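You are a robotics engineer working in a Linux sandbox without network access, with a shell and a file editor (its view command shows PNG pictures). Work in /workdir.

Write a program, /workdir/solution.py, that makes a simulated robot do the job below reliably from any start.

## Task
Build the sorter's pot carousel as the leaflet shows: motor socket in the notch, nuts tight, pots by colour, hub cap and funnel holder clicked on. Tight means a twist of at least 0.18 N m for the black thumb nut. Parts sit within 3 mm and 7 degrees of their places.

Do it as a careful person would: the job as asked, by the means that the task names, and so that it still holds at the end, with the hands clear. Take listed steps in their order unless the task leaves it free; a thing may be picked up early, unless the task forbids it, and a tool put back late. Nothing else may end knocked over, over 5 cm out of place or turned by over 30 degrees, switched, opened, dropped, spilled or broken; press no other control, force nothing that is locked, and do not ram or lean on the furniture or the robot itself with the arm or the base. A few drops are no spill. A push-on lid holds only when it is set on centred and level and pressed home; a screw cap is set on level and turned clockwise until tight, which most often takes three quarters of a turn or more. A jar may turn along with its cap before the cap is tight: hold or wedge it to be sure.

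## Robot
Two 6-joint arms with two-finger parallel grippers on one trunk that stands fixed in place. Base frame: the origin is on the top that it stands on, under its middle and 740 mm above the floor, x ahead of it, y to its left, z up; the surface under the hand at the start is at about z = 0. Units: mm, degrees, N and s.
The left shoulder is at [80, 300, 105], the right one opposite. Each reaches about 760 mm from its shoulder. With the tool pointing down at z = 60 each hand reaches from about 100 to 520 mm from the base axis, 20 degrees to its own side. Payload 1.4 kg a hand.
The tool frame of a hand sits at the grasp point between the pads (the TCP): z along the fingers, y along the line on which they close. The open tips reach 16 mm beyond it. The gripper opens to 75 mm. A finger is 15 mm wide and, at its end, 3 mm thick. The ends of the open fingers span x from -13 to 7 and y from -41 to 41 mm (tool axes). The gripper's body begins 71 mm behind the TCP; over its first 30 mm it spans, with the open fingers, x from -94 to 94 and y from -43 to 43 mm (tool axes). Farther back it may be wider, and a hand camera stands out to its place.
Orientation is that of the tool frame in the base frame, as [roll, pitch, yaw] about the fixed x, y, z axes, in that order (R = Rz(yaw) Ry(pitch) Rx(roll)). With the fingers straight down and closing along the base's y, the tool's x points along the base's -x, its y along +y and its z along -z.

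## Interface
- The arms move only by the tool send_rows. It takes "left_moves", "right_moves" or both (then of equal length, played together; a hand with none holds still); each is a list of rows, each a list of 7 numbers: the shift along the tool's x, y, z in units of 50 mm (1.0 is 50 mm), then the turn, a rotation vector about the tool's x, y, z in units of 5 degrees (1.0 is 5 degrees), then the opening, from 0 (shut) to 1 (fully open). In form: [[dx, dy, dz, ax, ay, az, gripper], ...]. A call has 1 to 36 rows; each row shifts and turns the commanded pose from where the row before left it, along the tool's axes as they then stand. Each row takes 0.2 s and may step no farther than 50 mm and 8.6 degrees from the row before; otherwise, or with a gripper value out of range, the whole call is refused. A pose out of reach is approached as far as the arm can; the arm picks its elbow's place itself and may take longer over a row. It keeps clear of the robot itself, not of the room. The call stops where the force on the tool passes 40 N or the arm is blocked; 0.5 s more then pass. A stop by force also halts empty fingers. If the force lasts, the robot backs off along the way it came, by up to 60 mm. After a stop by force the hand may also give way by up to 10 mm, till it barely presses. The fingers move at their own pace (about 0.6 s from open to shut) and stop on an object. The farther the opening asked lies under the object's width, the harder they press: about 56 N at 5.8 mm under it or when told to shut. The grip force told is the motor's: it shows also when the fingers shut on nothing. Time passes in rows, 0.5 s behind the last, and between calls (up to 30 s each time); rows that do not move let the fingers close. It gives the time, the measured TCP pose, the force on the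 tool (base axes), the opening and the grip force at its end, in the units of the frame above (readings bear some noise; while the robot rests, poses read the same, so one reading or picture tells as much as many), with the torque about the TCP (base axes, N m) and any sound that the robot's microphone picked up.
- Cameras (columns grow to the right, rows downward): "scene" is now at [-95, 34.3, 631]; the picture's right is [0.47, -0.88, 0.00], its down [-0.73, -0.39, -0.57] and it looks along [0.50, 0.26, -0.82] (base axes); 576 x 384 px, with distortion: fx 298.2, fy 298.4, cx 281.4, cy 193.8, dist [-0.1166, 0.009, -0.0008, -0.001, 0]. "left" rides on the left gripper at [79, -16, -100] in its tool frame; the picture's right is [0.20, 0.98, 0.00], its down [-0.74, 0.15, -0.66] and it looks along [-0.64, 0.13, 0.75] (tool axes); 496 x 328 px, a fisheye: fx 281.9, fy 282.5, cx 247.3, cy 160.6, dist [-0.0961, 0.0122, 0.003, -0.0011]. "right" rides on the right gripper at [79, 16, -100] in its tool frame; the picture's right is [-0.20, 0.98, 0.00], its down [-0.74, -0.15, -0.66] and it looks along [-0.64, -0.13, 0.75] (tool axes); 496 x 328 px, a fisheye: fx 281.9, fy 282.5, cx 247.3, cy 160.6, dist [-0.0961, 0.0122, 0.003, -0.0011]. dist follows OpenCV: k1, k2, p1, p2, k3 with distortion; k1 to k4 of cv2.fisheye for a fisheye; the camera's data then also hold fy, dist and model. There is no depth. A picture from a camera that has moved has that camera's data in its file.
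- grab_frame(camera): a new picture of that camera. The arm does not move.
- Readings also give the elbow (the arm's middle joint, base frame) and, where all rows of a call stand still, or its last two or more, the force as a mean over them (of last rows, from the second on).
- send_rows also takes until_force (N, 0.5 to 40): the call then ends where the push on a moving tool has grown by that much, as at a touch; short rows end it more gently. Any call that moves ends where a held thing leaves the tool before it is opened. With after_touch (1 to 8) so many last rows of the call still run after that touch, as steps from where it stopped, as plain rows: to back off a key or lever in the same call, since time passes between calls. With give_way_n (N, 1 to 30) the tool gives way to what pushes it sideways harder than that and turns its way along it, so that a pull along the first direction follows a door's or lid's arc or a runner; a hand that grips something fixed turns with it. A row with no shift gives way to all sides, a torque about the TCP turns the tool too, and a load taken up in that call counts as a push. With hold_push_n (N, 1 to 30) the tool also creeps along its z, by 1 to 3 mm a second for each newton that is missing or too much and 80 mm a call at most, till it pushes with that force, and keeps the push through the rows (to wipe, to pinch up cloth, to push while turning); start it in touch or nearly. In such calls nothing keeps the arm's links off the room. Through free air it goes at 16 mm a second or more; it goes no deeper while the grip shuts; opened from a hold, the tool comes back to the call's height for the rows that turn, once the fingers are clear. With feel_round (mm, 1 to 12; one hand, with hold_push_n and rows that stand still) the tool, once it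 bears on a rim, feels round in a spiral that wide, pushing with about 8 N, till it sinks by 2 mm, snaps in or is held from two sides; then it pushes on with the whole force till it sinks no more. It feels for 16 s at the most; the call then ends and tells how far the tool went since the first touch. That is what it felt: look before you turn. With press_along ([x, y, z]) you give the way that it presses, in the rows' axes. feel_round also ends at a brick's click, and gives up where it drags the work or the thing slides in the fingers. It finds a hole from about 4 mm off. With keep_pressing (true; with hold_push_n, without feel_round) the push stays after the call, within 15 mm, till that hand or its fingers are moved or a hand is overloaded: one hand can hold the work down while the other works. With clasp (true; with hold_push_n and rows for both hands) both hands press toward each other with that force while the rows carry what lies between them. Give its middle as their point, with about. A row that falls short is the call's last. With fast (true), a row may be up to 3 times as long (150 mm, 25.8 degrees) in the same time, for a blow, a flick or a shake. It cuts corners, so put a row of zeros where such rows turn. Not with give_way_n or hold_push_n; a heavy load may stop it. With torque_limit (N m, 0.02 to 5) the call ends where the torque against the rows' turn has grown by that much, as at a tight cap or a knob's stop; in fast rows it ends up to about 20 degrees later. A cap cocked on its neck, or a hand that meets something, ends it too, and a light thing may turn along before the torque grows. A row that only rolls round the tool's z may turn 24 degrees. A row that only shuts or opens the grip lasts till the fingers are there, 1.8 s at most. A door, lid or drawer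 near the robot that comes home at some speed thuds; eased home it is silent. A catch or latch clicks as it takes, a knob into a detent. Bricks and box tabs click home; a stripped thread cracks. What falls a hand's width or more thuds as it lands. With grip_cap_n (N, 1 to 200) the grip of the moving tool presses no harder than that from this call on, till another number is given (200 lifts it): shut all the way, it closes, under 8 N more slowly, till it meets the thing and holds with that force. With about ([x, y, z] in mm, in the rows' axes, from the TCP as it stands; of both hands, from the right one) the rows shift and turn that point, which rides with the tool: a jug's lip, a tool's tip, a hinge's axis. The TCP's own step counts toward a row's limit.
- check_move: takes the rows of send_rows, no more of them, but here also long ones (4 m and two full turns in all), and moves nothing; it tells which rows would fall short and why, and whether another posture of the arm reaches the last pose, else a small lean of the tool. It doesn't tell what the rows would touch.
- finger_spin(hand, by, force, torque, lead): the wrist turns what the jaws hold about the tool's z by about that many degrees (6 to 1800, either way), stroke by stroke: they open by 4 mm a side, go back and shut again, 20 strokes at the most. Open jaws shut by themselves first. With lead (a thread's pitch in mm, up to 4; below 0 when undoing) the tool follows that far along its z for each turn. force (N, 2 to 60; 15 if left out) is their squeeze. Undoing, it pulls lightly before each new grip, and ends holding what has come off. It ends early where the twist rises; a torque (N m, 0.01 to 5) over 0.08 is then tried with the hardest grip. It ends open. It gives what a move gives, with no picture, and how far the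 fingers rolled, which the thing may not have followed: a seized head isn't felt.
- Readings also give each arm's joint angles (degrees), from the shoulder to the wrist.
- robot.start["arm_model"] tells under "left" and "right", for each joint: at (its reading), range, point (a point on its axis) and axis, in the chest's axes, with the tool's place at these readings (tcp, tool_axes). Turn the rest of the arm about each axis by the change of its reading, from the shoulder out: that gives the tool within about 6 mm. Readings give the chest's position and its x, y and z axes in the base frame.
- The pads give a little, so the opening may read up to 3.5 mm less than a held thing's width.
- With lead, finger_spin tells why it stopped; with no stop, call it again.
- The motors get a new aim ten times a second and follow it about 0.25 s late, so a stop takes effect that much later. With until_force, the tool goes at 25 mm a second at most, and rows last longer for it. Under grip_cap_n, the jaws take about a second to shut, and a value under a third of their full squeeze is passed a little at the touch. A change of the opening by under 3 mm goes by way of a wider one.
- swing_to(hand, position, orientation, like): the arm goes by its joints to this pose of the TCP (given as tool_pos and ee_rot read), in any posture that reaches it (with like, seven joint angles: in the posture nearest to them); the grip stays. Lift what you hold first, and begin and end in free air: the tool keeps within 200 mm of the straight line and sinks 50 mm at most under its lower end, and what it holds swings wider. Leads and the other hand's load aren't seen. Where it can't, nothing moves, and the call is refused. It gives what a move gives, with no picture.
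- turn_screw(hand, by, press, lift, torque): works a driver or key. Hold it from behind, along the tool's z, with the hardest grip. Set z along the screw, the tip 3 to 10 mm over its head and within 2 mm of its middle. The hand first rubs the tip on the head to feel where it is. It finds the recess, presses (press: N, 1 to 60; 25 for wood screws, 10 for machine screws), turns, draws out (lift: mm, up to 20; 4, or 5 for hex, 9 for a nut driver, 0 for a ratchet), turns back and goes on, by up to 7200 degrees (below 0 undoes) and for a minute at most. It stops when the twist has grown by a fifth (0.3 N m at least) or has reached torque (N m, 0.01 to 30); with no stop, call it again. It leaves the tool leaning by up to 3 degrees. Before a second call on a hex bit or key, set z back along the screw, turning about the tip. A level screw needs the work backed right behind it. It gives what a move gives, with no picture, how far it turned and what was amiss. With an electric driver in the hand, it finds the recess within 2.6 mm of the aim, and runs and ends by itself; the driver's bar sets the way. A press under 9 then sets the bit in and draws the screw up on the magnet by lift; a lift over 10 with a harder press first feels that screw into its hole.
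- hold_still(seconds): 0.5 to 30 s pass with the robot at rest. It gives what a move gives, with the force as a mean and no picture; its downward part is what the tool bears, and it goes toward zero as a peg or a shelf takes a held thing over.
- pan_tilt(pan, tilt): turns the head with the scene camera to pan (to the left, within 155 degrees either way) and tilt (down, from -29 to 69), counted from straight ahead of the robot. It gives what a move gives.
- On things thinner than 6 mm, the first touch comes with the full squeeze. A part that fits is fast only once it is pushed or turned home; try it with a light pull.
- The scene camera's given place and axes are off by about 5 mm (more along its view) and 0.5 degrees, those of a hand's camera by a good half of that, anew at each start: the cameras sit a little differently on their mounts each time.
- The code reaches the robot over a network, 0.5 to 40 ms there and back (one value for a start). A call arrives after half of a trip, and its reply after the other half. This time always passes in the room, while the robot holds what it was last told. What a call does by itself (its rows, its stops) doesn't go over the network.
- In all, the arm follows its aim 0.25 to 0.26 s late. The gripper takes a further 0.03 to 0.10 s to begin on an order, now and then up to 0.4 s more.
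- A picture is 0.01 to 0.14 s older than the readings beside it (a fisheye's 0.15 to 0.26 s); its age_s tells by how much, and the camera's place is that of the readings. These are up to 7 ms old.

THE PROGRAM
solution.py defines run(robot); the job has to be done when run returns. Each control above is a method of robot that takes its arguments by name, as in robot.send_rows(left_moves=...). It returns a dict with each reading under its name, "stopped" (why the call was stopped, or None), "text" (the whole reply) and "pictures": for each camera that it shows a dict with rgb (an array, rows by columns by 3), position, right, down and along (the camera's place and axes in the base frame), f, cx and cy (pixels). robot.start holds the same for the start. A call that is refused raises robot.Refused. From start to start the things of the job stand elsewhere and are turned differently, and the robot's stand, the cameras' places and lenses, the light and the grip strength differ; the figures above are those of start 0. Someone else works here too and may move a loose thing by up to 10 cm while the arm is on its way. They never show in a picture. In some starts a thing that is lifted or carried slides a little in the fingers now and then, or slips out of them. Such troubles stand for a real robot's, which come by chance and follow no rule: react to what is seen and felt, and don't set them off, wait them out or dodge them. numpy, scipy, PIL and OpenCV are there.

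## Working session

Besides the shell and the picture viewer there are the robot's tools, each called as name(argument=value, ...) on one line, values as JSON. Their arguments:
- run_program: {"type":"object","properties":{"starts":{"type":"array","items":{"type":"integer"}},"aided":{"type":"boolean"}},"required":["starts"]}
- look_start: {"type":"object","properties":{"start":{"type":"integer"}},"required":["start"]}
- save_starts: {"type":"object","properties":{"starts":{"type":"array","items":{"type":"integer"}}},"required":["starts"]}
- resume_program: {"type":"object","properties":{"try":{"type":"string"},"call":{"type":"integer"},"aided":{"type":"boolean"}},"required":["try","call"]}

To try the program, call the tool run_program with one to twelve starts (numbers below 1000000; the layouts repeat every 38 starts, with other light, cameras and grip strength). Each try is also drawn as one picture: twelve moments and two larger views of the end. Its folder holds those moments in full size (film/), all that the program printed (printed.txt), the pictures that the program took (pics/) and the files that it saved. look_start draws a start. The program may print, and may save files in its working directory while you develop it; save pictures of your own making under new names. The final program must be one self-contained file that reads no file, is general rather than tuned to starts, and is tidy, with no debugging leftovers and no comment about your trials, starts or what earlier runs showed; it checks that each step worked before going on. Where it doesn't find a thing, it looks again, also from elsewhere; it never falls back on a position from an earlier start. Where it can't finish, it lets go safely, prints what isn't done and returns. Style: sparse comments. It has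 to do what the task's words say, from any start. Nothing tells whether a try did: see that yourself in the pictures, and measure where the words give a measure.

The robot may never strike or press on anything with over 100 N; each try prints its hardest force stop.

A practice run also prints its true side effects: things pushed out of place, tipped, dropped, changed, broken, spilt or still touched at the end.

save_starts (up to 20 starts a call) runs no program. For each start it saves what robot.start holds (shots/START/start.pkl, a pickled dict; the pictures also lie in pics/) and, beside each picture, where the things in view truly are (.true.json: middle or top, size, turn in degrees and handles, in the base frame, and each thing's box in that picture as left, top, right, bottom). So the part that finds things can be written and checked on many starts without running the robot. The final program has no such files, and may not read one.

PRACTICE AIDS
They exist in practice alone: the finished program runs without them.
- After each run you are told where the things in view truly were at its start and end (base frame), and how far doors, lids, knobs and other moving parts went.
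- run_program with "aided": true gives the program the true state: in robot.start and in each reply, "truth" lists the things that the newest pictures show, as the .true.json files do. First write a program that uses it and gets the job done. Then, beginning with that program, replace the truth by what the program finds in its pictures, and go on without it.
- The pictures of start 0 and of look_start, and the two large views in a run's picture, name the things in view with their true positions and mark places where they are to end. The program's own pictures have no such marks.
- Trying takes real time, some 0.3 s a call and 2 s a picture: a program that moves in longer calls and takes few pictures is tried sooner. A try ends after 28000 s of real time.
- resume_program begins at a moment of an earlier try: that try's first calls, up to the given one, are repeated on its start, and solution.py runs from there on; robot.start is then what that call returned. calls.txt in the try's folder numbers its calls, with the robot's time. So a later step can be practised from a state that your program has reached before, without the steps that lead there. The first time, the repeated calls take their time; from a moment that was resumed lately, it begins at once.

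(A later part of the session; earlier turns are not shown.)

```bash
cd /workdir && cat prog/50_plan.py prog/60_arm.py
```

```text
# ---------------------------------------------------------------- clearance and paths

def finger_balls():
    rows = np.array([(-72, 3, -85, 3, 27), (-38, 7, -54.5, 2.7, 18), (-11, 7, -30, 1, 7), (4, 7, -16, 0, 4.3), (16, 7, -7, 0, 3)])
    balls = []
    for z in (14.5, 10, 4, -3, -11, -20, -30, -42, -55, -67):
        front, back, inner, outer = (np.interp(z, rows[:, 0], rows[:, k]) for k in range(1, 5))
        r = (outer - inner) / 2
        balls += [(x, inner + r, z, r) for x in np.linspace(back + r, front - r, 3 if z > 12 else 4 if z > 0 else 5)]
    return np.array(balls)


def solid_balls(solids):
    balls = []
    for *centre, hx, hy, hz, corner in solids:
        r = min(hx, hy, hz, 8)
        axes = [np.linspace(r - h, h - r, 1 + int(np.ceil(2 * (h - r) / 13))) for h in (hx, hy, hz)]
        P = np.stack(np.meshgrid(*axes), -1).reshape(-1, 3)
        if corner:
            P[:, :2] *= np.minimum(1, (hx - r) / (norm(P[:, :2], axis=1, keepdims=True) + 1e-9))
        balls.append(np.c_[P + centre, np.full(len(P), r)])
    return np.vstack(balls)


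FINGER_BALLS = finger_balls()
LINK_BALLS = {4: [(0, 0, 0, 46), (-35, 0, 0, 42), (30, 0, 0, 38)], 3: [(0, 0, 0, 48)],
              2: [(0, 0, 0, 52), (-45, 0, 45, 48), (-60, 0, 110, 38), (-60, 0, 175, 38)],
              1: [(0, 0, z, 42) for z in (70, 130, 195)]}
FIXED = [drum(42, 0, 800, -20, 0), drum(58, 0, 45, -20, 0), box(700, 800, -2000, 2000, 0, 900)]
FIXED += [s for y in (-300, 300) for s in (drum(47, 0, 150, 60, y), box(22, 98, y - 102, y + 102, 0, 8))]
UPPER_ARM = [0, 0, 132, 32, 40, 150, 20]
TYPICAL = np.array([0, 20, 95, 55, 90, 0.0])
PARKED = np.array([-40, -25, 85, 80, 90, 0.0])


def hand_balls(hand, opening):
    s, finger = SIDE[hand], FINGER_BALLS + (0, opening / 2, 0, 0)
    body = [(x, y, -83, 14) for x in (-80, -56, -32, -9) for y in (-31, 0, 31)]
    body += [(-44, 0, -122, 40), (-80, 0, -105, 20), (80, -16 * s, -108, 20), (45, -12 * s, -118, 9), (15, -8 * s, -122, 9)]
    return np.vstack([finger, finger * (1, -1, 1, 1), body])


def arm_balls(frames):
    balls = [(apply(frames[k], np.array(b, float)[:, :3]), np.array(b)[:, 3]) for k, b in LINK_BALLS.items()]
    return np.concatenate([b[0] for b in balls], -2), np.concatenate([b[1] for b in balls])


def box_distance(Q, solids):
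    """Signed distance of points, given from the solids' middles in their axes."""
    corner = solids[..., 6]
    x, y, z = (np.abs(Q[..., k]) - solids[..., 3 + k] for k in range(3))
    x, y = x + corner, y + corner
    flat = np.sqrt(np.maximum(x, 0) ** 2 + np.maximum(y, 0) ** 2) + np.minimum(np.maximum(x, y), 0) - corner
    return np.sqrt(np.maximum(flat, 0) ** 2 + np.maximum(z, 0) ** 2) + np.minimum(np.maximum(flat, z), 0)


class Room:
    """What one arm has to keep clear of, as things stand now or once the other arm is parked."""

    def __init__(self, world, hand, without=(), parked=False):
        self.world, self.hand, self.root = world, hand, world.root(hand)
        self.offset = world.true_joints(hand, TYPICAL) - TYPICAL
        things = [(np.eye(4), np.array(FIXED, float))]
        things += [(world.pose(p), p.kind.solids) for p in world.known() if p not in without and p.parent != hand]
        self.solids = np.vstack([s for _, s in things]).astype(np.float32)
        self.back = np.array([inv(T @ shift(*s[:3])) for T, solids in things for s in solids], np.float32)
        other = OTHER[hand]
        frames = world.root(other) @ np.array(chain(other, PARKED if parked and other in world.hands else world.true_joints(other)))
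        P, r = arm_balls(frames)
        grip = np.array([(-10, 0, -10, 45), (-35, 0, -70, 75), (70, 0, -108, 38)], float)
        self.other = np.vstack([np.c_[P, r], np.c_[apply(frames[6], grip[:, :3]), grip[:, 3]]])

    def joints(self, T):
        return ik(self.hand, inv(self.root) @ T) - self.offset

    def tool(self, q):
        return self.root @ fk(self.hand, q + self.offset)

    def distance(self, P, among=slice(None), within=60):
        """Distance of points P[group, point] to the nearest solid, where that lies within so many mm."""
        P, back, solids = P.astype(np.float32), self.back[among], self.solids[among]
        middle = P.mean(1)
        near = box_distance(np.einsum('mij,nj->nmi', back[:, :3, :3], middle) + back[:, :3, 3], solids)
        i, m = np.nonzero(near < norm(P - middle[:, None], axis=2).max(1)[:, None] + within)
        out = np.full(P.shape[:2], 200, np.float32)
        if len(i):
            d = box_distance(apply(back[m], P[i]), solids[m, None])
            starts = np.flatnonzero(np.diff(i, prepend=-1))
            out[i[starts]] = np.minimum.reduceat(d, starts)
        return out

    def clearance(self, q, opening, load=None, floor=0.0):
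        """The least gaps, at these joint angles, of the finger tips and of all else; load is balls in the tool's axes."""
        frames = [self.root @ T for T in chain(self.hand, np.atleast_2d(q) + self.offset)]
        balls = hand_balls(self.hand, opening)
        tips = balls[:, 2] > 0
        if load is not None:
            balls, tips = np.vstack([balls, load]), np.r_[tips, np.ones(len(load), bool)]
        P = apply(frames[6], balls[:, :3])
        own = box_distance(apply(inv(frames[1]), P) - UPPER_ARM[:3], np.array(UPPER_ARM)) - 8
        gap = np.minimum(np.minimum(self.distance(P), P[..., 2] - floor), own) - balls[:, 3]
        A, r = arm_balls(frames)
        arm = np.minimum(self.distance(A, slice(len(FIXED), None), 80), A[..., 2]) - r
        arm[:, :-3] = np.minimum(arm[:, :-3], self.distance(A[:, :-3], slice(len(FIXED)), 80) - r[:-3])
        A, r = np.concatenate([A, P[:, ::3]], 1), np.r_[r, balls[::3, 3] + 10]
        other = (norm(A[:, :, None] - self.other[:, :3], axis=3) - self.other[:, 3]).min(2) - r - 15
        return gap[:, tips].min(1), np.min([gap[:, ~tips].min(1), arm.min(1), other.min(1)], 0)

    def path(self, start, goal, opening, load=None, margin=22.0):
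        """Joint waypoints that keep a margin, which shrinks near the two ends to what these have."""
        ends = np.array([start, goal])
        tips, gaps = self.tool(ends)[:, :3, 3], np.min(self.clearance(ends, opening, load), 0) - 1.5
        rng = np.random.default_rng(0)

        def free(a, b):
            q = a + (b - a) * np.linspace(0, 1, 2 + int(np.abs((b - a) * (1, 1, 1, 0.6, 0.5, 0.4)).max() / 1.5))[:, None]
            for part in (q[2::5], q):
                if len(part):
                    away = norm(self.tool(part)[:, None, :3, 3] - tips, axis=2)
                    need = np.minimum((gaps + 0.22 * np.maximum(away - 8, 0)).min(1), margin)
                    floor = np.clip(0.4 * away.min(1, keepdims=True) - 20, 0, 40)
                    if np.any(np.min(self.clearance(part, opening, load, floor), 0) < need):
                        return False
            return True

        def lifted(q):
            if rng.random() < 0.5:
                back = shift(0, 0, rng.uniform(20, 110)) @ self.tool(q) @ shift(0, 0, -rng.uniform(0, 50))
                if slack(self.joints(back)) > 2:
                    return self.joints(back)
            step = rng.uniform((-8, -35, -30, -25, -12, -20), (8, 3, 15, 25, 12, 20)) * rng.uniform(0.2, 1.5)
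            return np.clip(q + step, LOW + 3, HIGH - 3)

        if free(start, goal):
            return [goal]
        trees = [[[start]], [[goal]]]
        for k in range(500):
            mine, theirs = trees[k % 2], trees[1 - k % 2]
            branch = mine[rng.integers(len(mine)) if k > 40 else 0]
            q = lifted(branch[-1])
            if k > 60 and k % 3 == 0:
                q = q + (theirs[0][0] - q) * rng.uniform(0, 1, 6) * (1, 0, 0, 0, 1, 1)
            if free(branch[-1], q):
                mine.append(branch + [q])
                for twig in sorted(theirs, key=lambda t: norm(t[-1] - q))[:3]:
                    if free(q, twig[-1]):
                        way = (mine[-1] + twig[::-1])[::-1 if k % 2 else 1]
                        for i in range(len(way) - 2, 0, -1):
                            if free(way[i - 1], way[i + 1]):
                                del way[i]
                        return way[1:]
        return None


def strain(q):
    """A cost for postures near a joint's limit, a stretched elbow or a wrist over the shoulder."""
    ease = np.minimum(q - LOW, HIGH - q)
    cost = (np.maximum(9 - ease, 0) ** 2).sum(-1) / 40 + np.maximum(45 - q[..., 2], 0) ** 2 / 400
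    cost = cost + (np.maximum(np.abs(q[..., 4] - 90) - 20, 0) / 25) ** 2 + (q[..., 5] / 200) ** 2 + (q[..., 0] / 200) ** 2
    return np.where((slack(q) > 2.5) & (np.abs(q[..., 4] - 90) < 72), cost, np.inf)


def squeeze(tips, rest):
    """A cost for narrow gaps at the finger tips and elsewhere."""
    cost = np.maximum(4 - tips, 0) ** 2 / 12 + np.maximum(14 - rest, 0) ** 2 / 40
    return np.where((tips > 0.2) & (rest > 1.5), cost, np.inf)


# ---------------------------------------------------------------- grasps and their sequence

SEATS = {'motor': shift(0, 0, 21), 'plate': shift(0, 0, 61), 'first nut': shift(50, 0, 67), 'second nut': shift(-50, 0, 67),
         'turntable': shift(0, 0, 87), 'cap': shift(0, 0, 109),
         **{f'{c} pot': rz(a) @ shift(59, 0, 91) for c, a in COLOURS.items()},
         'holder': shift(112, 0, 171), 'funnel': shift(59, 0, 145.4)}
GATES = {'motor': [13.4], 'plate': [57, 26, 12.4], 'nut': [6.5], 'turntable': [20], 'cap': [9], 'pot': [7.2],
         'holder': [15.3], 'funnel': [32]}
SPREAD, LIFT = 16, 22


class Grasps:
    """All grasps of a part; those that its symmetry makes alike share a family."""

    def __init__(self, part, grips=None):
        grips, period = grips or part.kind.grips, 360 // (part.kind.turns or 24)
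        rows = [(grip, azimuth, lean) for grip in grips for azimuth in grip.azimuths for lean in grip.leans]
        self.grip, self.lean = [row[0] for row in rows], np.array([row[2] for row in rows], float)
        self.pose = np.array([grip.pose(azimuth, lean) for grip, azimuth, lean in rows])
        self.cost = np.minimum(np.abs(self.lean) / 24, 2) ** 2 + np.array([grip.cost for grip in self.grip])
        keys = [(grips.index(grip), azimuth % period, lean) for grip, azimuth, lean in rows]
        self.family = np.unique(keys, axis=0, return_inverse=True)[1].ravel()
        self.opening = np.array([min(grip.width + SPREAD, 75) for grip in self.grip])

    def costs(self, room, T, rise, check=True):
        """The cost of each grasp with the part at T, and at rise mm over it."""
        tool = T[..., None, :, :] @ self.pose
        q = [room.joints(P) for P in (tool, shift(0, 0, rise) @ tool, tool @ shift(0, 0, -22))]
        cost = strain(q[0]) + 0.3 * strain(q[1]) + 0.1 * strain(q[2]) + self.cost
        cost = np.where(tool[..., 2, 2] < -0.2, cost, np.inf)
        for k in range(3 if check else 0):
            for opening in np.unique(self.opening):
                ok = np.isfinite(cost) & (self.opening == opening)
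                if ok.any():
                    cost[ok] += squeeze(*room.clearance(q[k][ok], opening)) * (1 if k == 0 else 0.3)
        return cost

    def best(self, cost):
        """The least cost in each family."""
        order = np.argsort(self.family, kind='stable')
        return np.minimum.reduceat(cost[..., order], np.flatnonzero(np.diff(self.family[order], prepend=-1)), -1)


def staging(world, room, part):
    """Poses to put a part down in on its way, the poses that it then rests in, and what each costs."""
    kind, ys = part.kind, [world.pose(p)[1, 3] for p in world.known() if 'tray' in p.name or p.name == 'base']
    walls = (room.solids[:, 5] != 2) | (room.solids[:, 3] < 100)
    grid = np.mgrid[110:471:10, min(ys) - 120:max(ys) + 120:10].reshape(2, -1).T
    gap = room.distance(np.c_[grid, np.full(len(grid), 8.0)][:, None], walls, 150)[:, 0]
    spots, poses = [], []
    for k in np.argsort(np.abs(grid[:, 1]) / 15 - np.minimum(gap, kind.shape.radius + 25)):
        if gap[k] > kind.shape.points[:, 1].max() + 8 and len(spots) < 22 and all(norm(grid[k] - s) > 50 for s in spots):
            spots.append(grid[k])
    for p in spots:
        for yaw in range(0, 360 // (kind.turns or 24), 15):
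            T = resting(kind.shape, shift(*p, 0) @ rz(yaw) @ shift(*-kind.shape.middle), floor_at(world, p)[0])
            poses.append((T, T, 3.0 if part.name == 'funnel' else 0.0))
        if part.name == 'funnel' and tilt(world.pose(part)) > 30:
            for yaw in range(0, 360, 20):
                lying, tipped = (resting(kind.shape, shift(*p, 0) @ rz(yaw) @ ry(a) @ shift(0, 0, -23), floor_at(world, p)[0])
                                 for a in (73.3, 100))
                poses += [(lying, lying, 1.0), (tipped, lying, 4.0)]
    if not poses:
        raise Trouble(f'there is no room to put the {part.name} down')
    put, get, extra = (np.array(column) for column in zip(*poses))
    balls = solid_balls(kind.solids)
    gap = (room.distance(apply(put, balls[:, :3]), walls) - balls[:, 3]).min(1)
    return put, get, np.where(gap > 5, extra + np.maximum(20 - gap, 0) / 8, np.inf)


def next_leg(world, part, goal, barred=()):
    """The hand, the grasp and the pose to bring the part to next: the goal, or a stop on the way to it."""
    grasps, now, rise = Grasps(part), world.pose(part), GATES[sort_of(part)][0] + 6
    rooms = [Room(world, hand, [part], parked=True) for hand in world.hands]
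    pick = np.array([grasps.costs(room, now, LIFT) for room in rooms])
    for hand, tool in barred:
        alike = norm((now @ grasps.pose - tool)[:, :3, :3], axis=(1, 2)) < 0.4
        pick[world.hands.index(hand), alike] += 3
    first = grasps.best(pick)
    last = grasps.best(np.array([grasps.costs(room, goal, rise) for room in rooms]))
    total, stop = first + last, None
    if total.min() > 5:
        put, get, extra = staging(world, rooms[0], part)
        down, up = (np.stack([grasps.best(grasps.costs(room, T, 20, False)) for room in rooms], 1) for T in (put, get))
        checked = set()
        while True:
            one = (up + last).min((1, 2)) + extra + 5
            onward = (down + one[:, None, None]).min(0)
            two = (up + onward).min((1, 2)) + extra + 5
            ways = first + down + np.minimum(one, two)[:, None, None]
            k = int(np.argmin(ways.min((1, 2))))
            if ways[k].min() >= total.min():
                break
            todo = {k}
            if two[k] < one[k]:
                family = np.unravel_index(np.argmin(up[k] + onward), onward.shape)
                todo.add(int(np.argmin(down[:, family[0], family[1]] + one)))
            if todo <= checked:
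                total, stop = ways[k], put[k]
                break
            for k in todo - checked:
                down[k], up[k] = ([grasps.best(grasps.costs(room, T[k], 20)) for room in rooms] for T in (put, get))
            checked |= todo
    if not np.isfinite(total.min()):
        raise Trouble(f'no grasp brings the {part.name} to its place')
    h, family = np.unravel_index(np.argmin(total), total.shape)
    k = int(np.argmin(np.where(grasps.family == family, pick[h], np.inf)))
    return world.hands[h], grasps.grip[k], grasps.pose[k], stop


# ---------------------------------------------------------------- moving a soft arm

STIFFNESS = np.radians([80, 80, 80, 10, 10, 10])
FRICTION = np.array([0.3, 0.5, 0.6, 0.5, 0.35, 0.5])
ROCKING = (2.0, 2.0, -1.7, -1.7, 1.3, 1.3, -1.0, -1.0, 0.7, 0)


def take_readings(world, reply):
    for hand in SIDE:
        q = np.delete(reply[f'{hand}_joint angles'], 2)
        p = fk(hand, q)[:3, 3]
        J = jacobian(hand, q, p)[:3]
        finer = J.T @ np.linalg.solve(J @ J.T + 2 * np.eye(3), reply[f'{hand}_tool_pos'] - p)
        world.read(hand, q + finer, reply[f'{hand}_opening'])


class Arm:
    """Keeps track of the commanded joint angles (aim), and of how far they have to lead the read ones (sag)."""

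    def __init__(self, robot, world, hand):
        self.robot, self.world, self.hand = robot, world, hand
        self.aim, self.bias, self.opening, self.adrift = self.q, np.zeros(6), 75.0, True
        self.reply, self.clicked = robot.start, False

    @property
    def q(self):
        return self.world.q[self.hand]

    def sag(self, q):
        part = self.world.held(self.hand)
        return self.bias - (gravity(self.hand, q, part.kind.mass if part else 0) - gravity(self.hand, q, 0)) / STIFFNESS

    def note(self, reply):
        self.reply = reply
        self.clicked |= any('heard' in line and ('snap' in line or 'click' in line) for line in reply['text'].splitlines())
        take_readings(self.world, reply)

    def send(self, aims, rest=0, **options):
        """One row to each aim, or more where the step is long. Tells whether all rows ran."""
        poses, last = [fk(self.hand, self.aim)], self.aim
        for aim in np.clip([*aims, *[aims[-1] if len(aims) else last] * rest], LOW + 0.3, HIGH - 0.3):
            step = untwist(inv(poses[-1]) @ fk(self.hand, aim))
            n = 1 + int(max(norm(step[:3]) / 46, norm(step[3:]) / 8))
            poses += list(fk(self.hand, np.linspace(last, aim, n + 1)[1:]))
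            last = aim
        rows = [[*(untwist(inv(A) @ B) / (50, 50, 50, 5, 5, 5)).tolist(), self.opening / 75] for A, B in zip(poses, poses[1:])]
        for k in range(0, len(rows), 36):
            self.note(self.robot.send_rows(**{f'{self.hand}_moves': rows[k:k + 36]}, **options))
            through = not self.reply['stopped'] and 'short' not in self.reply['text']
            if not through:
                last, self.adrift = self.q + self.sag(self.q), True
                break
        self.aim, part = last, self.world.held(self.hand)
        if part and self.world.opening[self.hand] < 12:
            self.world.attach(part, None)
            raise Lost(part)
        return through

    def glide(self, waypoints, pace=1.0):
        """Aims that take the joints through the waypoints, with a lead for sag and friction."""
        aims, last = [], self.q
        for q in waypoints:
            poses = fk(self.hand, np.linspace(last, q, 9))
            steps = np.array([untwist(D) for D in inv(poses[:-1]) @ poses[1:]])
            n = 1 + int(8 * max(norm(steps[:, :3], axis=1).max() / 30, norm(steps[:, 3:], axis=1).max() / 5.3) / pace)
            t, lead = np.linspace(0, 1, n + 1)[1:, None], 0.8 * FRICTION * np.clip((q - last) / 0.4, -1, 1)
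            aims += [p + self.sag(p) + lead for p in last + (q - last) * (t - 0.07 * np.sin(2 * np.pi * t))]
            last = q
        return aims

    def miss(self, q):
        """The TCP's shift from where it is at these readings."""
        return fk(self.hand, self.q)[:3, 3] - fk(self.hand, q)[:3, 3]

    def settle(self, way, pace=1.0, tolerance=1.5, tries=3):
        """Goes along the waypoints, then rocks the joints ever less so that friction leaves them at the last one."""
        aims, q = self.glide(way, pace), way[-1]
        for _ in range(tries):
            aims += [q + self.sag(q) + k * FRICTION * (1, 1, -1, 1, -1, 1) for k in ROCKING]
            if not self.send(aims, rest=1):
                return False
            aims, self.bias = [], self.bias + np.clip(q - self.q, -1, 1) * np.where(np.abs(q - self.q) > 0.3, 0.8, 0.4)
            if norm(self.miss(q) * (1, 1, 0.5)) < tolerance:
                break
        return True

    def pushing(self, q, point, force, torque=(0, 0, 0)):
        """The aim that makes a point of the tool bear on something with this force and torque at the readings q."""
        J = jacobian(self.hand, q, point)
        return q + self.sag(q) + (np.degrees(J[:3]).T @ force / 1000 + J[3:].T @ torque) / STIFFNESS

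    def grip(self, opening):
        self.opening = opening
        return self.send([], rest=2)

    def swing(self, aim):
        """Sets the aim outright, which makes it known again."""
        T = fk(self.hand, aim)
        try:
            self.note(self.robot.swing_to(hand=self.hand, position=T[:3, 3].tolist(), like=np.insert(aim, 2, 0).tolist(),
                                          orientation=Rotation.from_matrix(T[:3, :3]).as_euler('xyz', degrees=True).tolist()))
        except self.robot.Refused:
            return False
        self.adrift = bool(self.reply['stopped'])
        self.aim = self.q + self.sag(self.q) if self.adrift else aim
        return not self.adrift
```

```bash
cd /workdir && cat prog/70_body.py; cat dev/hooks.py dev/full.py dev/util.py tools/replay.py tools/lib.py tools/ed.py
```

```text
# ---------------------------------------------------------------- looking about and getting about

SLID, MOVED = np.array([4, 1, 4, 3, 8, 3.0]), np.array([6, 6, 0.5, 0.3, 0.3, 8])
INWARD = np.array([48, 0, 70, 75, 90, 0.0])
LARGE = ['plate', 'white tray', 'grey tray', 'basket', 'leaflet']
SMALL = ['plate', 'turntable', 'base', 'holder', 'funnel', *(f'{colour} pot' for colour in COLOURS), 'cap', 'motor',
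         'first nut', 'second nut']


class Body:
    def __init__(self, robot):
        self.robot, self.world = robot, World()
        take_readings(self.world, robot.start)
        self.arms = {hand: Arm(robot, self.world, hand) for hand in SIDE}
        self.finger_views, self.view, self.mistaken = dict.fromkeys(SIDE, 0), None, []

    def picture(self, camera):
        return self.world.view(camera, self.robot.grab_frame(camera=camera)['pictures'][camera])

    def panorama(self, pans=(48, 12, -25)):
        views = []
        for pan in pans:
            take_readings(self.world, self.robot.pan_tilt(pan=pan, tilt=52))
            views.append(self.picture('scene'))
        return views

    def middle(self, part):
        return apply(self.world.pose(part), part.kind.shape.middle)

    def look(self, hand, *wanted):
        """Takes a picture and corrects the estimate by all that is near. Gives the scores of those parts."""
        world, held = self.world, self.world.held(hand)
        self.view = view = self.picture(hand)
        if held:
            world.loosen(held, 0.03 * SLID)
        elif self.finger_views[hand] < 4:
            self.finger_views[hand] += world.see_fingers(view)
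        eye, base = world.pose(world.camera(view))[:3, 3], world.parts['base']
        away = {p: norm(self.middle(p) - eye) for p in world.known() if not p.kind.rough and p.parent != OTHER[hand]}
        near = sorted((p for p in away if away[p] < 330 or p in wanted), key=lambda p: away[p] / p.kind.shape.radius)
        strays = {p: (SLID, p) if p is held else (MOVED, p if p.parent is None else base) for p in wanted}
        return {p: world.see(view, p, *strays.get(p, ())) for p in near}

    def sight(self, hand, part):
        """Looks at a part that stands free. Tells whether it is where it was; if it has moved, it is found anew."""
        world, score = self.world, self.look(hand, part)[part]
        if score > 0.72 and (part.sure or part.name not in ('motor', 'funnel')):
            return True
        before, middle = world.pose(part), self.middle(part)
        if not find(world, [self.view], part, middle):
            if score:
                return True
            raise Lost(part)
        step = inv(before) @ world.pose(part)
        turn = abs(wrap(heading(step), 360 / part.kind.turns)) if part.kind.turns else 0
        same = norm(self.middle(part) - middle) < 12 and max(turn, tilt(step)) < 12
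        part.sure &= bool(same)
        return same

    def load(self, hand):
        part = self.world.held(hand)
        if part:
            balls = solid_balls(part.kind.solids)
            return np.c_[apply(self.world.between(hand, part)[0], balls[:, :3]), balls[:, 3]]

    def spread(self, hand):
        return max(self.arms[hand].opening, self.world.opening[hand])

    def travel(self, hand, q, settle=False):
        arm = self.arms[hand]
        if arm.adrift:
            arm.swing(arm.aim)
        way = Room(self.world, hand).path(arm.q, q, self.spread(hand), self.load(hand))
        if way is None:
            raise Trouble(f'the {hand} arm has no clear way')
        if not (arm.settle(way, tries=1) if settle else arm.send(arm.glide(way), rest=2)):
            raise Trouble(f'the {hand} arm was stopped')

    def park(self, *hands):
        for hand in hands:
            if hand in self.world.hands and np.abs(self.arms[hand].q - PARKED).max() > 5:
                self.travel(hand, PARKED)

    def over(self, hand, tool, rise):
        """Readings about so far over a tool pose, as far as the joints allow."""
        room = Room(self.world, hand)
        poses = np.array([shift(0, 0, k * rise * up) @ tool @ shift(0, 0, -k * rise * (1 - up))
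                          for k in (1, 0.8, 0.6, 0.4) for up in (0.5, 1, 0)])
        q = np.clip(room.joints(poses), LOW + 4, HIGH - 4)
        q = q[np.isfinite(q).all(1)]
        if not len(q):
            raise Trouble('a pose is out of reach')
        gap = np.min(room.clearance(q, self.spread(hand), self.load(hand)), 0)
        return q[np.argmax(np.minimum(gap, 18) - 0.2 * np.arange(len(q)))]

    def reach(self, hand, tool, tolerance=1.0):
        """Goes straight to a tool pose nearby."""
        arm, now = self.arms[hand], self.world.pose(hand)
        step = untwist(inv(now) @ tool)
        way = [self.world.joints(hand, now @ twist(step * k)) for k in ([1] if norm(step[:3]) < 25 else [0.5, 1])]
        if not arm.settle(way, 0.4, tolerance):
            raise Trouble(f'the {hand} arm was stopped')

    def behold(self, point, appeal=lambda eye: 0.0, far=90):
        """Brings the camera of an empty hand to where it sees a point well; appeal rates its places. Gives the hand."""
        azimuth, lean, back = (a.ravel() for a in np.meshgrid(range(0, 360, 20), (-15, 0, 15, 30, 45, 60), far + np.r_[0, 40, 90]))
        tool, options = shift(*point) @ rz(azimuth) @ ry(180 - lean) @ shift(0.47 * back - 32, 0, -back), []
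        for hand in self.world.hands:
            room = Room(self.world, hand, parked=True)
            q = room.joints(tool)
            cost = strain(q) + np.abs(lean) / 40 + back / 50 - appeal((tool @ camera_mount(hand))[:, :3, 3])
            ok = np.flatnonzero(np.isfinite(cost) & (tool[:, 2, 3] > 70))
            if len(ok) and not self.world.held(hand):
                options += [(cost[k], hand, q[k]) for k in ok[np.min(room.clearance(q[ok], 75), 0) > 22]]
        if not options:
            raise Trouble('no hand can look there')
        _, hand, q = min(options, key=lambda option: option[0])
        self.park(OTHER[hand])
        self.arms[hand].opening = 75.0
        self.travel(hand, q)
        return hand

    def survey(self):
        """Finds the things with the scene camera, from postures that leave different places hidden."""
        world, views = self.world, self.panorama()
        survey(world, views, ['basket', 'leaflet', 'base'])
        self.park(*SIDE)
        views += self.panorama((-25, 12, 48))
        if world.parts['base'].T is not None and 'left' in world.hands:
            self.travel('left', INWARD)
            views += self.panorama((48,))
            self.park('left')
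        for part in world.known():
            part.T = None
        survey(world, views, LARGE + SMALL)

    def outlooks(self, near):
        """Ever more views in which a missing part may show."""
        self.park(*SIDE)
        yield self.panorama()
        for hand in self.world.hands:
            self.travel(hand, INWARD)
            yield self.panorama((12 + 28 * SIDE[hand],))
            self.park(hand)
        spots = np.mgrid[90:541:150, -450:601:150, 0:1].reshape(3, -1).T
        for spot in [near, *spots[np.argsort(norm(spots - near, axis=1))]]:
            try:
                hand = self.behold(spot, far=190)
            except Trouble:
                continue
            self.look(hand)
            yield [self.view]

    def locate(self, part):
        """Looks for a part near where it was, then everywhere."""
        world = self.world
        near = np.array([260, 300, 0.0]) if part.T is None else self.middle(part) * (1, 1, 0)
        wrong = [(p, 30) for p, name in self.mistaken if name == part.name]
        if part.T is not None and len(world.family(part)) == 1:
            self.mistaken.append((near, part.name))
        for views in self.outlooks(near):
            barred = wrong if views[0].camera == 'scene' else ()
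            if find(world, views, part, near, barred) or find(world, views, part, None, barred):
                part.sure = False
                return
        part.T = None
        raise Trouble(f'the {part.name} is nowhere to be seen')

    def inspect(self, part):
        """Makes out from close by how the funnel lies, or on which side the motor has its socket."""
        world, votes, tried = self.world, np.zeros(4), np.zeros(4)
        for _ in range(7):
            middle, sides = self.middle(part), -(world.pose(part) @ rz(np.arange(4) * 90))[:, :3, 1]

            def shown(eye):
                return ramp(unit(eye - middle + (0, 0, 28)) @ sides.T, 0.2, 0.55) * (part.name == 'motor')

            hand = self.behold(middle - (0, 0, 15), lambda eye: 4 * shown(eye) @ ((votes > -2.5) * 0.5 ** tried))
            if not self.sight(hand, part):
                votes, tried = np.zeros(4), np.zeros(4)
            if part.name == 'motor':
                votes += label_votes(world, self.view, part)
                tried += shown(world.pose(world.cameras[hand])[:3, 3])
                self.trace('votes', votes, tried)
                if np.diff(np.sort(votes))[-1] < 2.5:
                    continue
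                world.attach(part, None, 90 * np.argmax(votes))
            part.sure = True
            return
        raise Trouble('the side of the motor with the socket does not show')
import traceback, builtins
_log = open('log.txt', 'w')
def print(*a, **k):
    k.pop('flush', 0); builtins.print(*a, **k, file=_log, flush=True)
class Spy:
    def __init__(s, robot): s.r, s.n, s.start, s.Refused, s.truth, s.last, s.raw, s.t = robot, 0, robot.start, robot.Refused, {}, None, None, 0
    def __getattr__(s, name):
        f = getattr(s.r, name)
        def call(**kw):
            s.n += 1; r = f(**kw); s.last = r; s.t = r.get('time', s.t)
            extra = [l for l in r['text'].split('\n') if not l.startswith(('left_', 'right_', 'time', 'chest', 'head pan', 'left joints allow', 'right joints allow')) and l.strip()]
            if extra and name not in ('grab_frame', 'check_move'): print('   TEXT', s.n, name, ' | '.join(extra)[:200])
            if name == 'grab_frame': s.truth = true_poses(r.get('truth')); s.raw = r.get('truth')
            return r
        return call
def dump(job):
    w = job.world; nm = lambda p: p if p is None or isinstance(p, str) else ('@' + p.name)
    nodes = lambda d: {k: (n.T, nm(n.parent), n.sure) for k, n in d.items()}
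    return dict(x=w.x.copy(), P=w.P.copy(), q=dict(w.q), opening=dict(w.opening), parts=nodes(w.parts), cameras=nodes(w.cameras), feet=nodes(w.feet), hands=list(w.hands),
                arms={h: (a.aim, a.bias, a.opening, a.adrift) for h, a in job.arms.items()}, fv=job.finger_views, n=job.robot.n, done=list(job.done), cam=job.view and job.view.camera)
def undump(w, d, job=None):
    w.x, w.P, w.q, w.opening, w.hands = d['x'].copy(), d['P'].copy(), dict(d['q']), dict(d['opening']), d.get('hands', list(SIDE))
    for g in ('parts', 'cameras', 'feet'):
        for k, (T, p, sure) in d[g].items():
            n = getattr(w, g)[k]; n.T, n.sure = T, sure; n.parent = w.parts[p[1:]] if p and p[0] == '@' else p
    if job:
        for h, v in d['arms'].items(): a = job.arms[h]; a.aim, a.bias, a.opening, a.adrift = v
        job.finger_views = d['fv']; job.robot.n = d['n']; job.done = d['done']
    return w
def checkpoint(job, tag):
    pickle.dump(dump(job), open(f'ck{job.robot.n}.pkl', 'wb')); print(f'CK {job.robot.n} {tag}  t={job.robot.t:.0f} cpu={time.process_time():.0f} real={time.time() - T0:.0f}')
def _trace(job, *a): print(f'[{job.robot.n}]', *[np.round(x, 2) if isinstance(x, (float, tuple)) else x for x in a], flush=True)
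Body.trace, Body.mark, T0 = _trace, checkpoint, time.time()
_look, _find = Body.look, find
LAST = {}
def picture(job, camera):
    data = job.robot.grab_frame(camera=camera)['pictures'][camera]
    pickle.dump(dict(state={**dump(job), 'P': job.world.P.astype(np.float64)}, camera=camera, data=data, truth=job.robot.raw), open(f'v{job.robot.n}.pkl', 'wb'))
    LAST['job'] = job
    return job.world.view(camera, data)
def look(job, hand, *wanted, **k):
    seen = _look(job, hand, *wanted, **k); w = job.world
    print(f'  look {job.robot.n} {hand[0]}', ', '.join(f'{p.name.replace(" ", "")[:6].upper() if p in wanted else p.name.replace(" ", "")[:6]} {s:.2f}' for p, s in seen.items() if s or p in wanted))
    cv2.imwrite(f'o{job.robot.n:03d}.jpg', overlay(w, job.view, 2, str(job.robot.n), [p for p in w.known() if seen.get(p) or p in wanted]))
    return seen
def find(world, views, part, *a, **k):
    r = _find(world, views, part, *a, **k)
    print('  find', part.name, views[0].camera, r and f'{apply(world.pose(part), part.kind.shape.middle).round()} yaw {heading(world.pose(part)):.0f} tilt {tilt(world.pose(part)):.0f}')
    return r
Body.picture, Body.look = picture, look
def resume(robot, run, start, n):
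    import glob
    f = f'/workdir/runs/{run:03d}_start{start}'
    job = Job(Spy(robot)); d = pickle.load(open((glob.glob(f'{f}/ck{n}.pkl') + glob.glob(f'{f}/v{n}.pkl'))[0], 'rb'))
    undump(job.world, d.get('state', d), job); job.view = type('V', (), dict(camera=d.get('state', d)['cam']))(); return job
def run(robot):
    job = Job(Spy(robot))
    try: job.build()
    except Exception: print(traceback.format_exc())


import pickle, time, os, sys
np.set_printoptions(precision=2, suppress=True, linewidth=170)
TRUE = {'carousel base': ('base', (-25, 0, -93.5)), 'stepper motor': ('motor', (0, 3.5, -48.5)), 'motor plate': ('plate', (0, 0, -3)),
        'black thumb nut': ('nut', (0, 0, -7)), 'hub cap': ('cap', (0, 0, -8)), 'turntable': ('turntable', (0, 0, -11)),
        'funnel holder': ('holder', (34.4, 0, -10)), 'feed funnel': ('funnel', (0, 0, -23)),
        'grey pot tray': ('grey tray', (0, 0, -5)), 'white motor tray': ('white tray', (0, 0, -20)), 'shirt basket': ('basket', (0, 0, -40)),
        'carousel leaflet': ('leaflet', (0, 0, 0)), **{f'{c} sorting pot': (f'{c} pot', (0, 0, -18)) for c in COLOURS}}
def true_poses(truth):
    out = {}
    for t in truth or []:
        if t['name'] not in TRUE: continue
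        n, off = TRUE[t['name']]
        if n == 'nut': n = 'second nut' if 'first nut' in out else 'first nut'
        T = shift(*t['centre']) @ rz(t['yaw'] + (90 if 'tray' in n else 0)) @ shift(*off)
        if n == 'leaflet': T = shift(t['centre'][0] - 96, t['centre'][1], 0) @ rz(t['yaw'] + 90) @ ry(27)
        if n == 'funnel' and t.get('tilt', 0) > 3: T = shift(*t['centre']) @ rz(t['yaw']) @ ry(t['tilt']) @ shift(*off)
        out[n] = T
    return out
def bright(rgb):
    im = rgb[..., ::-1].astype(np.float32) / 255
    return (np.clip(im / np.percentile(im, 99), 0, 1) ** 0.8 * 255).astype(np.uint8)
def overlay(w, v, sc=2, label='', parts=None):
    im = cv2.resize(bright(v.rgb), None, fx=sc, fy=sc, interpolation=cv2.INTER_CUBIC)
    for p in parts or w.known():
        T = w.between(w.camera(v), p)[0]
        P, a, pa = v.outline(p.kind.shape, T, w.scene(v, [p]), most=int(np.clip(900 * p.kind.shape.radius / norm(T[:3, 3]), 25, 300)))
        for u in v.pixels(apply(T, P)):
            cv2.circle(im, (int((u[0] + .5) * sc * 16 - 8), int((u[1] + .5) * sc * 16 - 8)), 10, (255, 0, 255), -1, cv2.LINE_AA, 4)
    cv2.putText(im, label, (3, 14), 0, .5, (0, 0, 0), 3); cv2.putText(im, label, (3, 14), 0, .5, (0, 255, 255))
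    return im
def sheet(ims, name, W=1900):
    x = y = h = 0; pos = []
    for i in ims:
        if x + i.shape[1] > W: x = 0; y += h + 3; h = 0
        pos.append((x, y)); x += i.shape[1] + 3; h = max(h, i.shape[0])
    M = np.zeros((y + h, max(p[0] + i.shape[1] for p, i in zip(pos, ims)), 3), np.uint8)
    for (x, y), i in zip(pos, ims): M[y:y + i.shape[0], x:x + i.shape[1]] = i
    cv2.imwrite(name, M)
def qfine(r, hand):
    q = np.delete(r[hand + '_joint angles'], 2); p = fk(hand, q)[:3, 3]; J = jacobian(hand, q, p)[:3]
    return q + J.T @ np.linalg.solve(J @ J.T + 2 * np.eye(3), r[hand + '_tool_pos'] - p)
def all_truth(n):
    import json, glob
    seen = {}; nuts = []
    for f in sorted(glob.glob(f'/workdir/shots/{n % 38}/pics/*.true.json')):
        t = json.load(open(f))
        for x in (t if isinstance(t, list) else t['things']):
            if 'nut' in x['name']:
                if all(norm(np.subtract(x['centre'], o['centre'])) > 8 for o in nuts): nuts.append(x)
            else: seen[x['name']] = x
    TP = true_poses([*seen.values(), *nuts]); y = TP['plate'][1, 3]
    TP.setdefault('white tray', TP['plate'] @ rz(90) @ shift(8, -35, -12))
    TP.setdefault('grey tray', TP['turntable'] @ rz(90) @ shift(-38, -42, -4))
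    TP.setdefault('basket', shift(340, y - 334, 0)); TP.setdefault('leaflet', shift(515, y + 238, 0) @ ry(27))
    return TP
exec(open('/workdir/tools/lib.py').read())
src=open('/workdir/dev/hooks.py').read();exec(src[src.index('def dump'):src.index('def checkpoint')])
def folder(run): return glob.glob(f'/workdir/runs/{run[0]:03d}_start{run[1]}' if isinstance(run,tuple) else f'/workdir/runs/{run:03d}_*')[0]
def load(run,n):
    d=pickle.load(open(f'{folder(run)}/v{n}.pkl','rb'));w=undump(World(),d['state'])
    return w,w.view(d['camera'],d['data']),d
def diag(w,v,p,stray=np.zeros(6),sc=4):
    T,B=w.between(w.camera(v),p);R=np.kron(np.eye(2),p.T[:3,:3])
    others=w.scene(v,[p])
    f=v.refine(p.kind.shape,T,B@w.P@B.T+R.T@np.diag(np.square(stray))@R+.02*np.eye(6),others)
    if f is None: print(p.name,'not in view');return np.zeros((9,9,3),np.uint8)
    P,al,pa=v.outline(p.kind.shape,f.T,others);uv,n,J=v.traces(f.T,P,al);d,s,keyed=v.match(uv,n,pa,.8)
    hit=ramp(np.abs(d),1.8,.8)*ramp(s,.08,.3)
    print(p.name,f'score {f.score:.2f} surprise {f.surprise:.1f} n {f.count}',untwist(inv(T)@f.T),{PAINTS[a]+'/'+PAINTS[b]:(int(m.sum()),round(float(hit[m].mean()),2)) for a,b in {tuple(sorted(x)) for x in pa} for m in [(np.sort(pa,1)==(a,b)).all(1)]})
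    lo=np.maximum(uv.min(0)-12,0).astype(int);hi=(uv.max(0)+12).astype(int);sc=min(sc*2,max(2,int(800/max(hi-lo))))
    im=cv2.resize(bright(v.rgb)[lo[1]:hi[1],lo[0]:hi[0]],None,fx=sc,fy=sc,interpolation=cv2.INTER_CUBIC)
    for u,h in zip(uv,hit): cv2.circle(im,tuple((((u-lo+.5)*sc-.5)*16).astype(int)),20,(0,int(255*h),int(255*(1-h))),-1,cv2.LINE_AA,4)
    return im
if __name__=='__main__' and len(sys.argv)>3:
    ims=[]
    for n in sys.argv[2].split(','):
        w,v,d=load(int(sys.argv[1]),int(n))
        ims+=[diag(w,v,w.parts[k],eval(sys.argv[4]) if len(sys.argv)>4 else np.zeros(6)) for k in sys.argv[3].split(',')]
    sheet(ims,'view/a.png',1700)
def ck(run,n): return undump(World(),pickle.load(open(f'{folder(run)}/ck{n}.pkl','rb')))
def views(run,ns,name='view/a.png',sc=.62):
    sheet([cv2.resize(cv2.imread(f'{folder(run)}/o{n:03d}.jpg'),None,fx=sc,fy=sc,interpolation=cv2.INTER_AREA) for n in ns],name)
import glob,pickle,json,time,sys
for _f in sorted(glob.glob('/workdir/prog/*.py')): exec(compile(open(_f).read(),_f,'exec'))
exec(compile(open('/workdir/dev/util.py').read(),'util','exec'))
def sub(f,a,b):
    f='/workdir/'+f; s=open(f).read(); assert s.count(a)==1,(f,a[:60],s.count(a)); open(f,'w').write(s.replace(a,b))
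def between(f,a,z,b):
    """replace from the start of a up to (not including) z"""
    f='/workdir/'+f; s=open(f).read(); assert s.count(a)==1,(f,a,s.count(a)); i=s.index(a); j=s.index(z,i+len(a)) if z else len(s); open(f,'w').write(s[:i]+b+s[j:])
```

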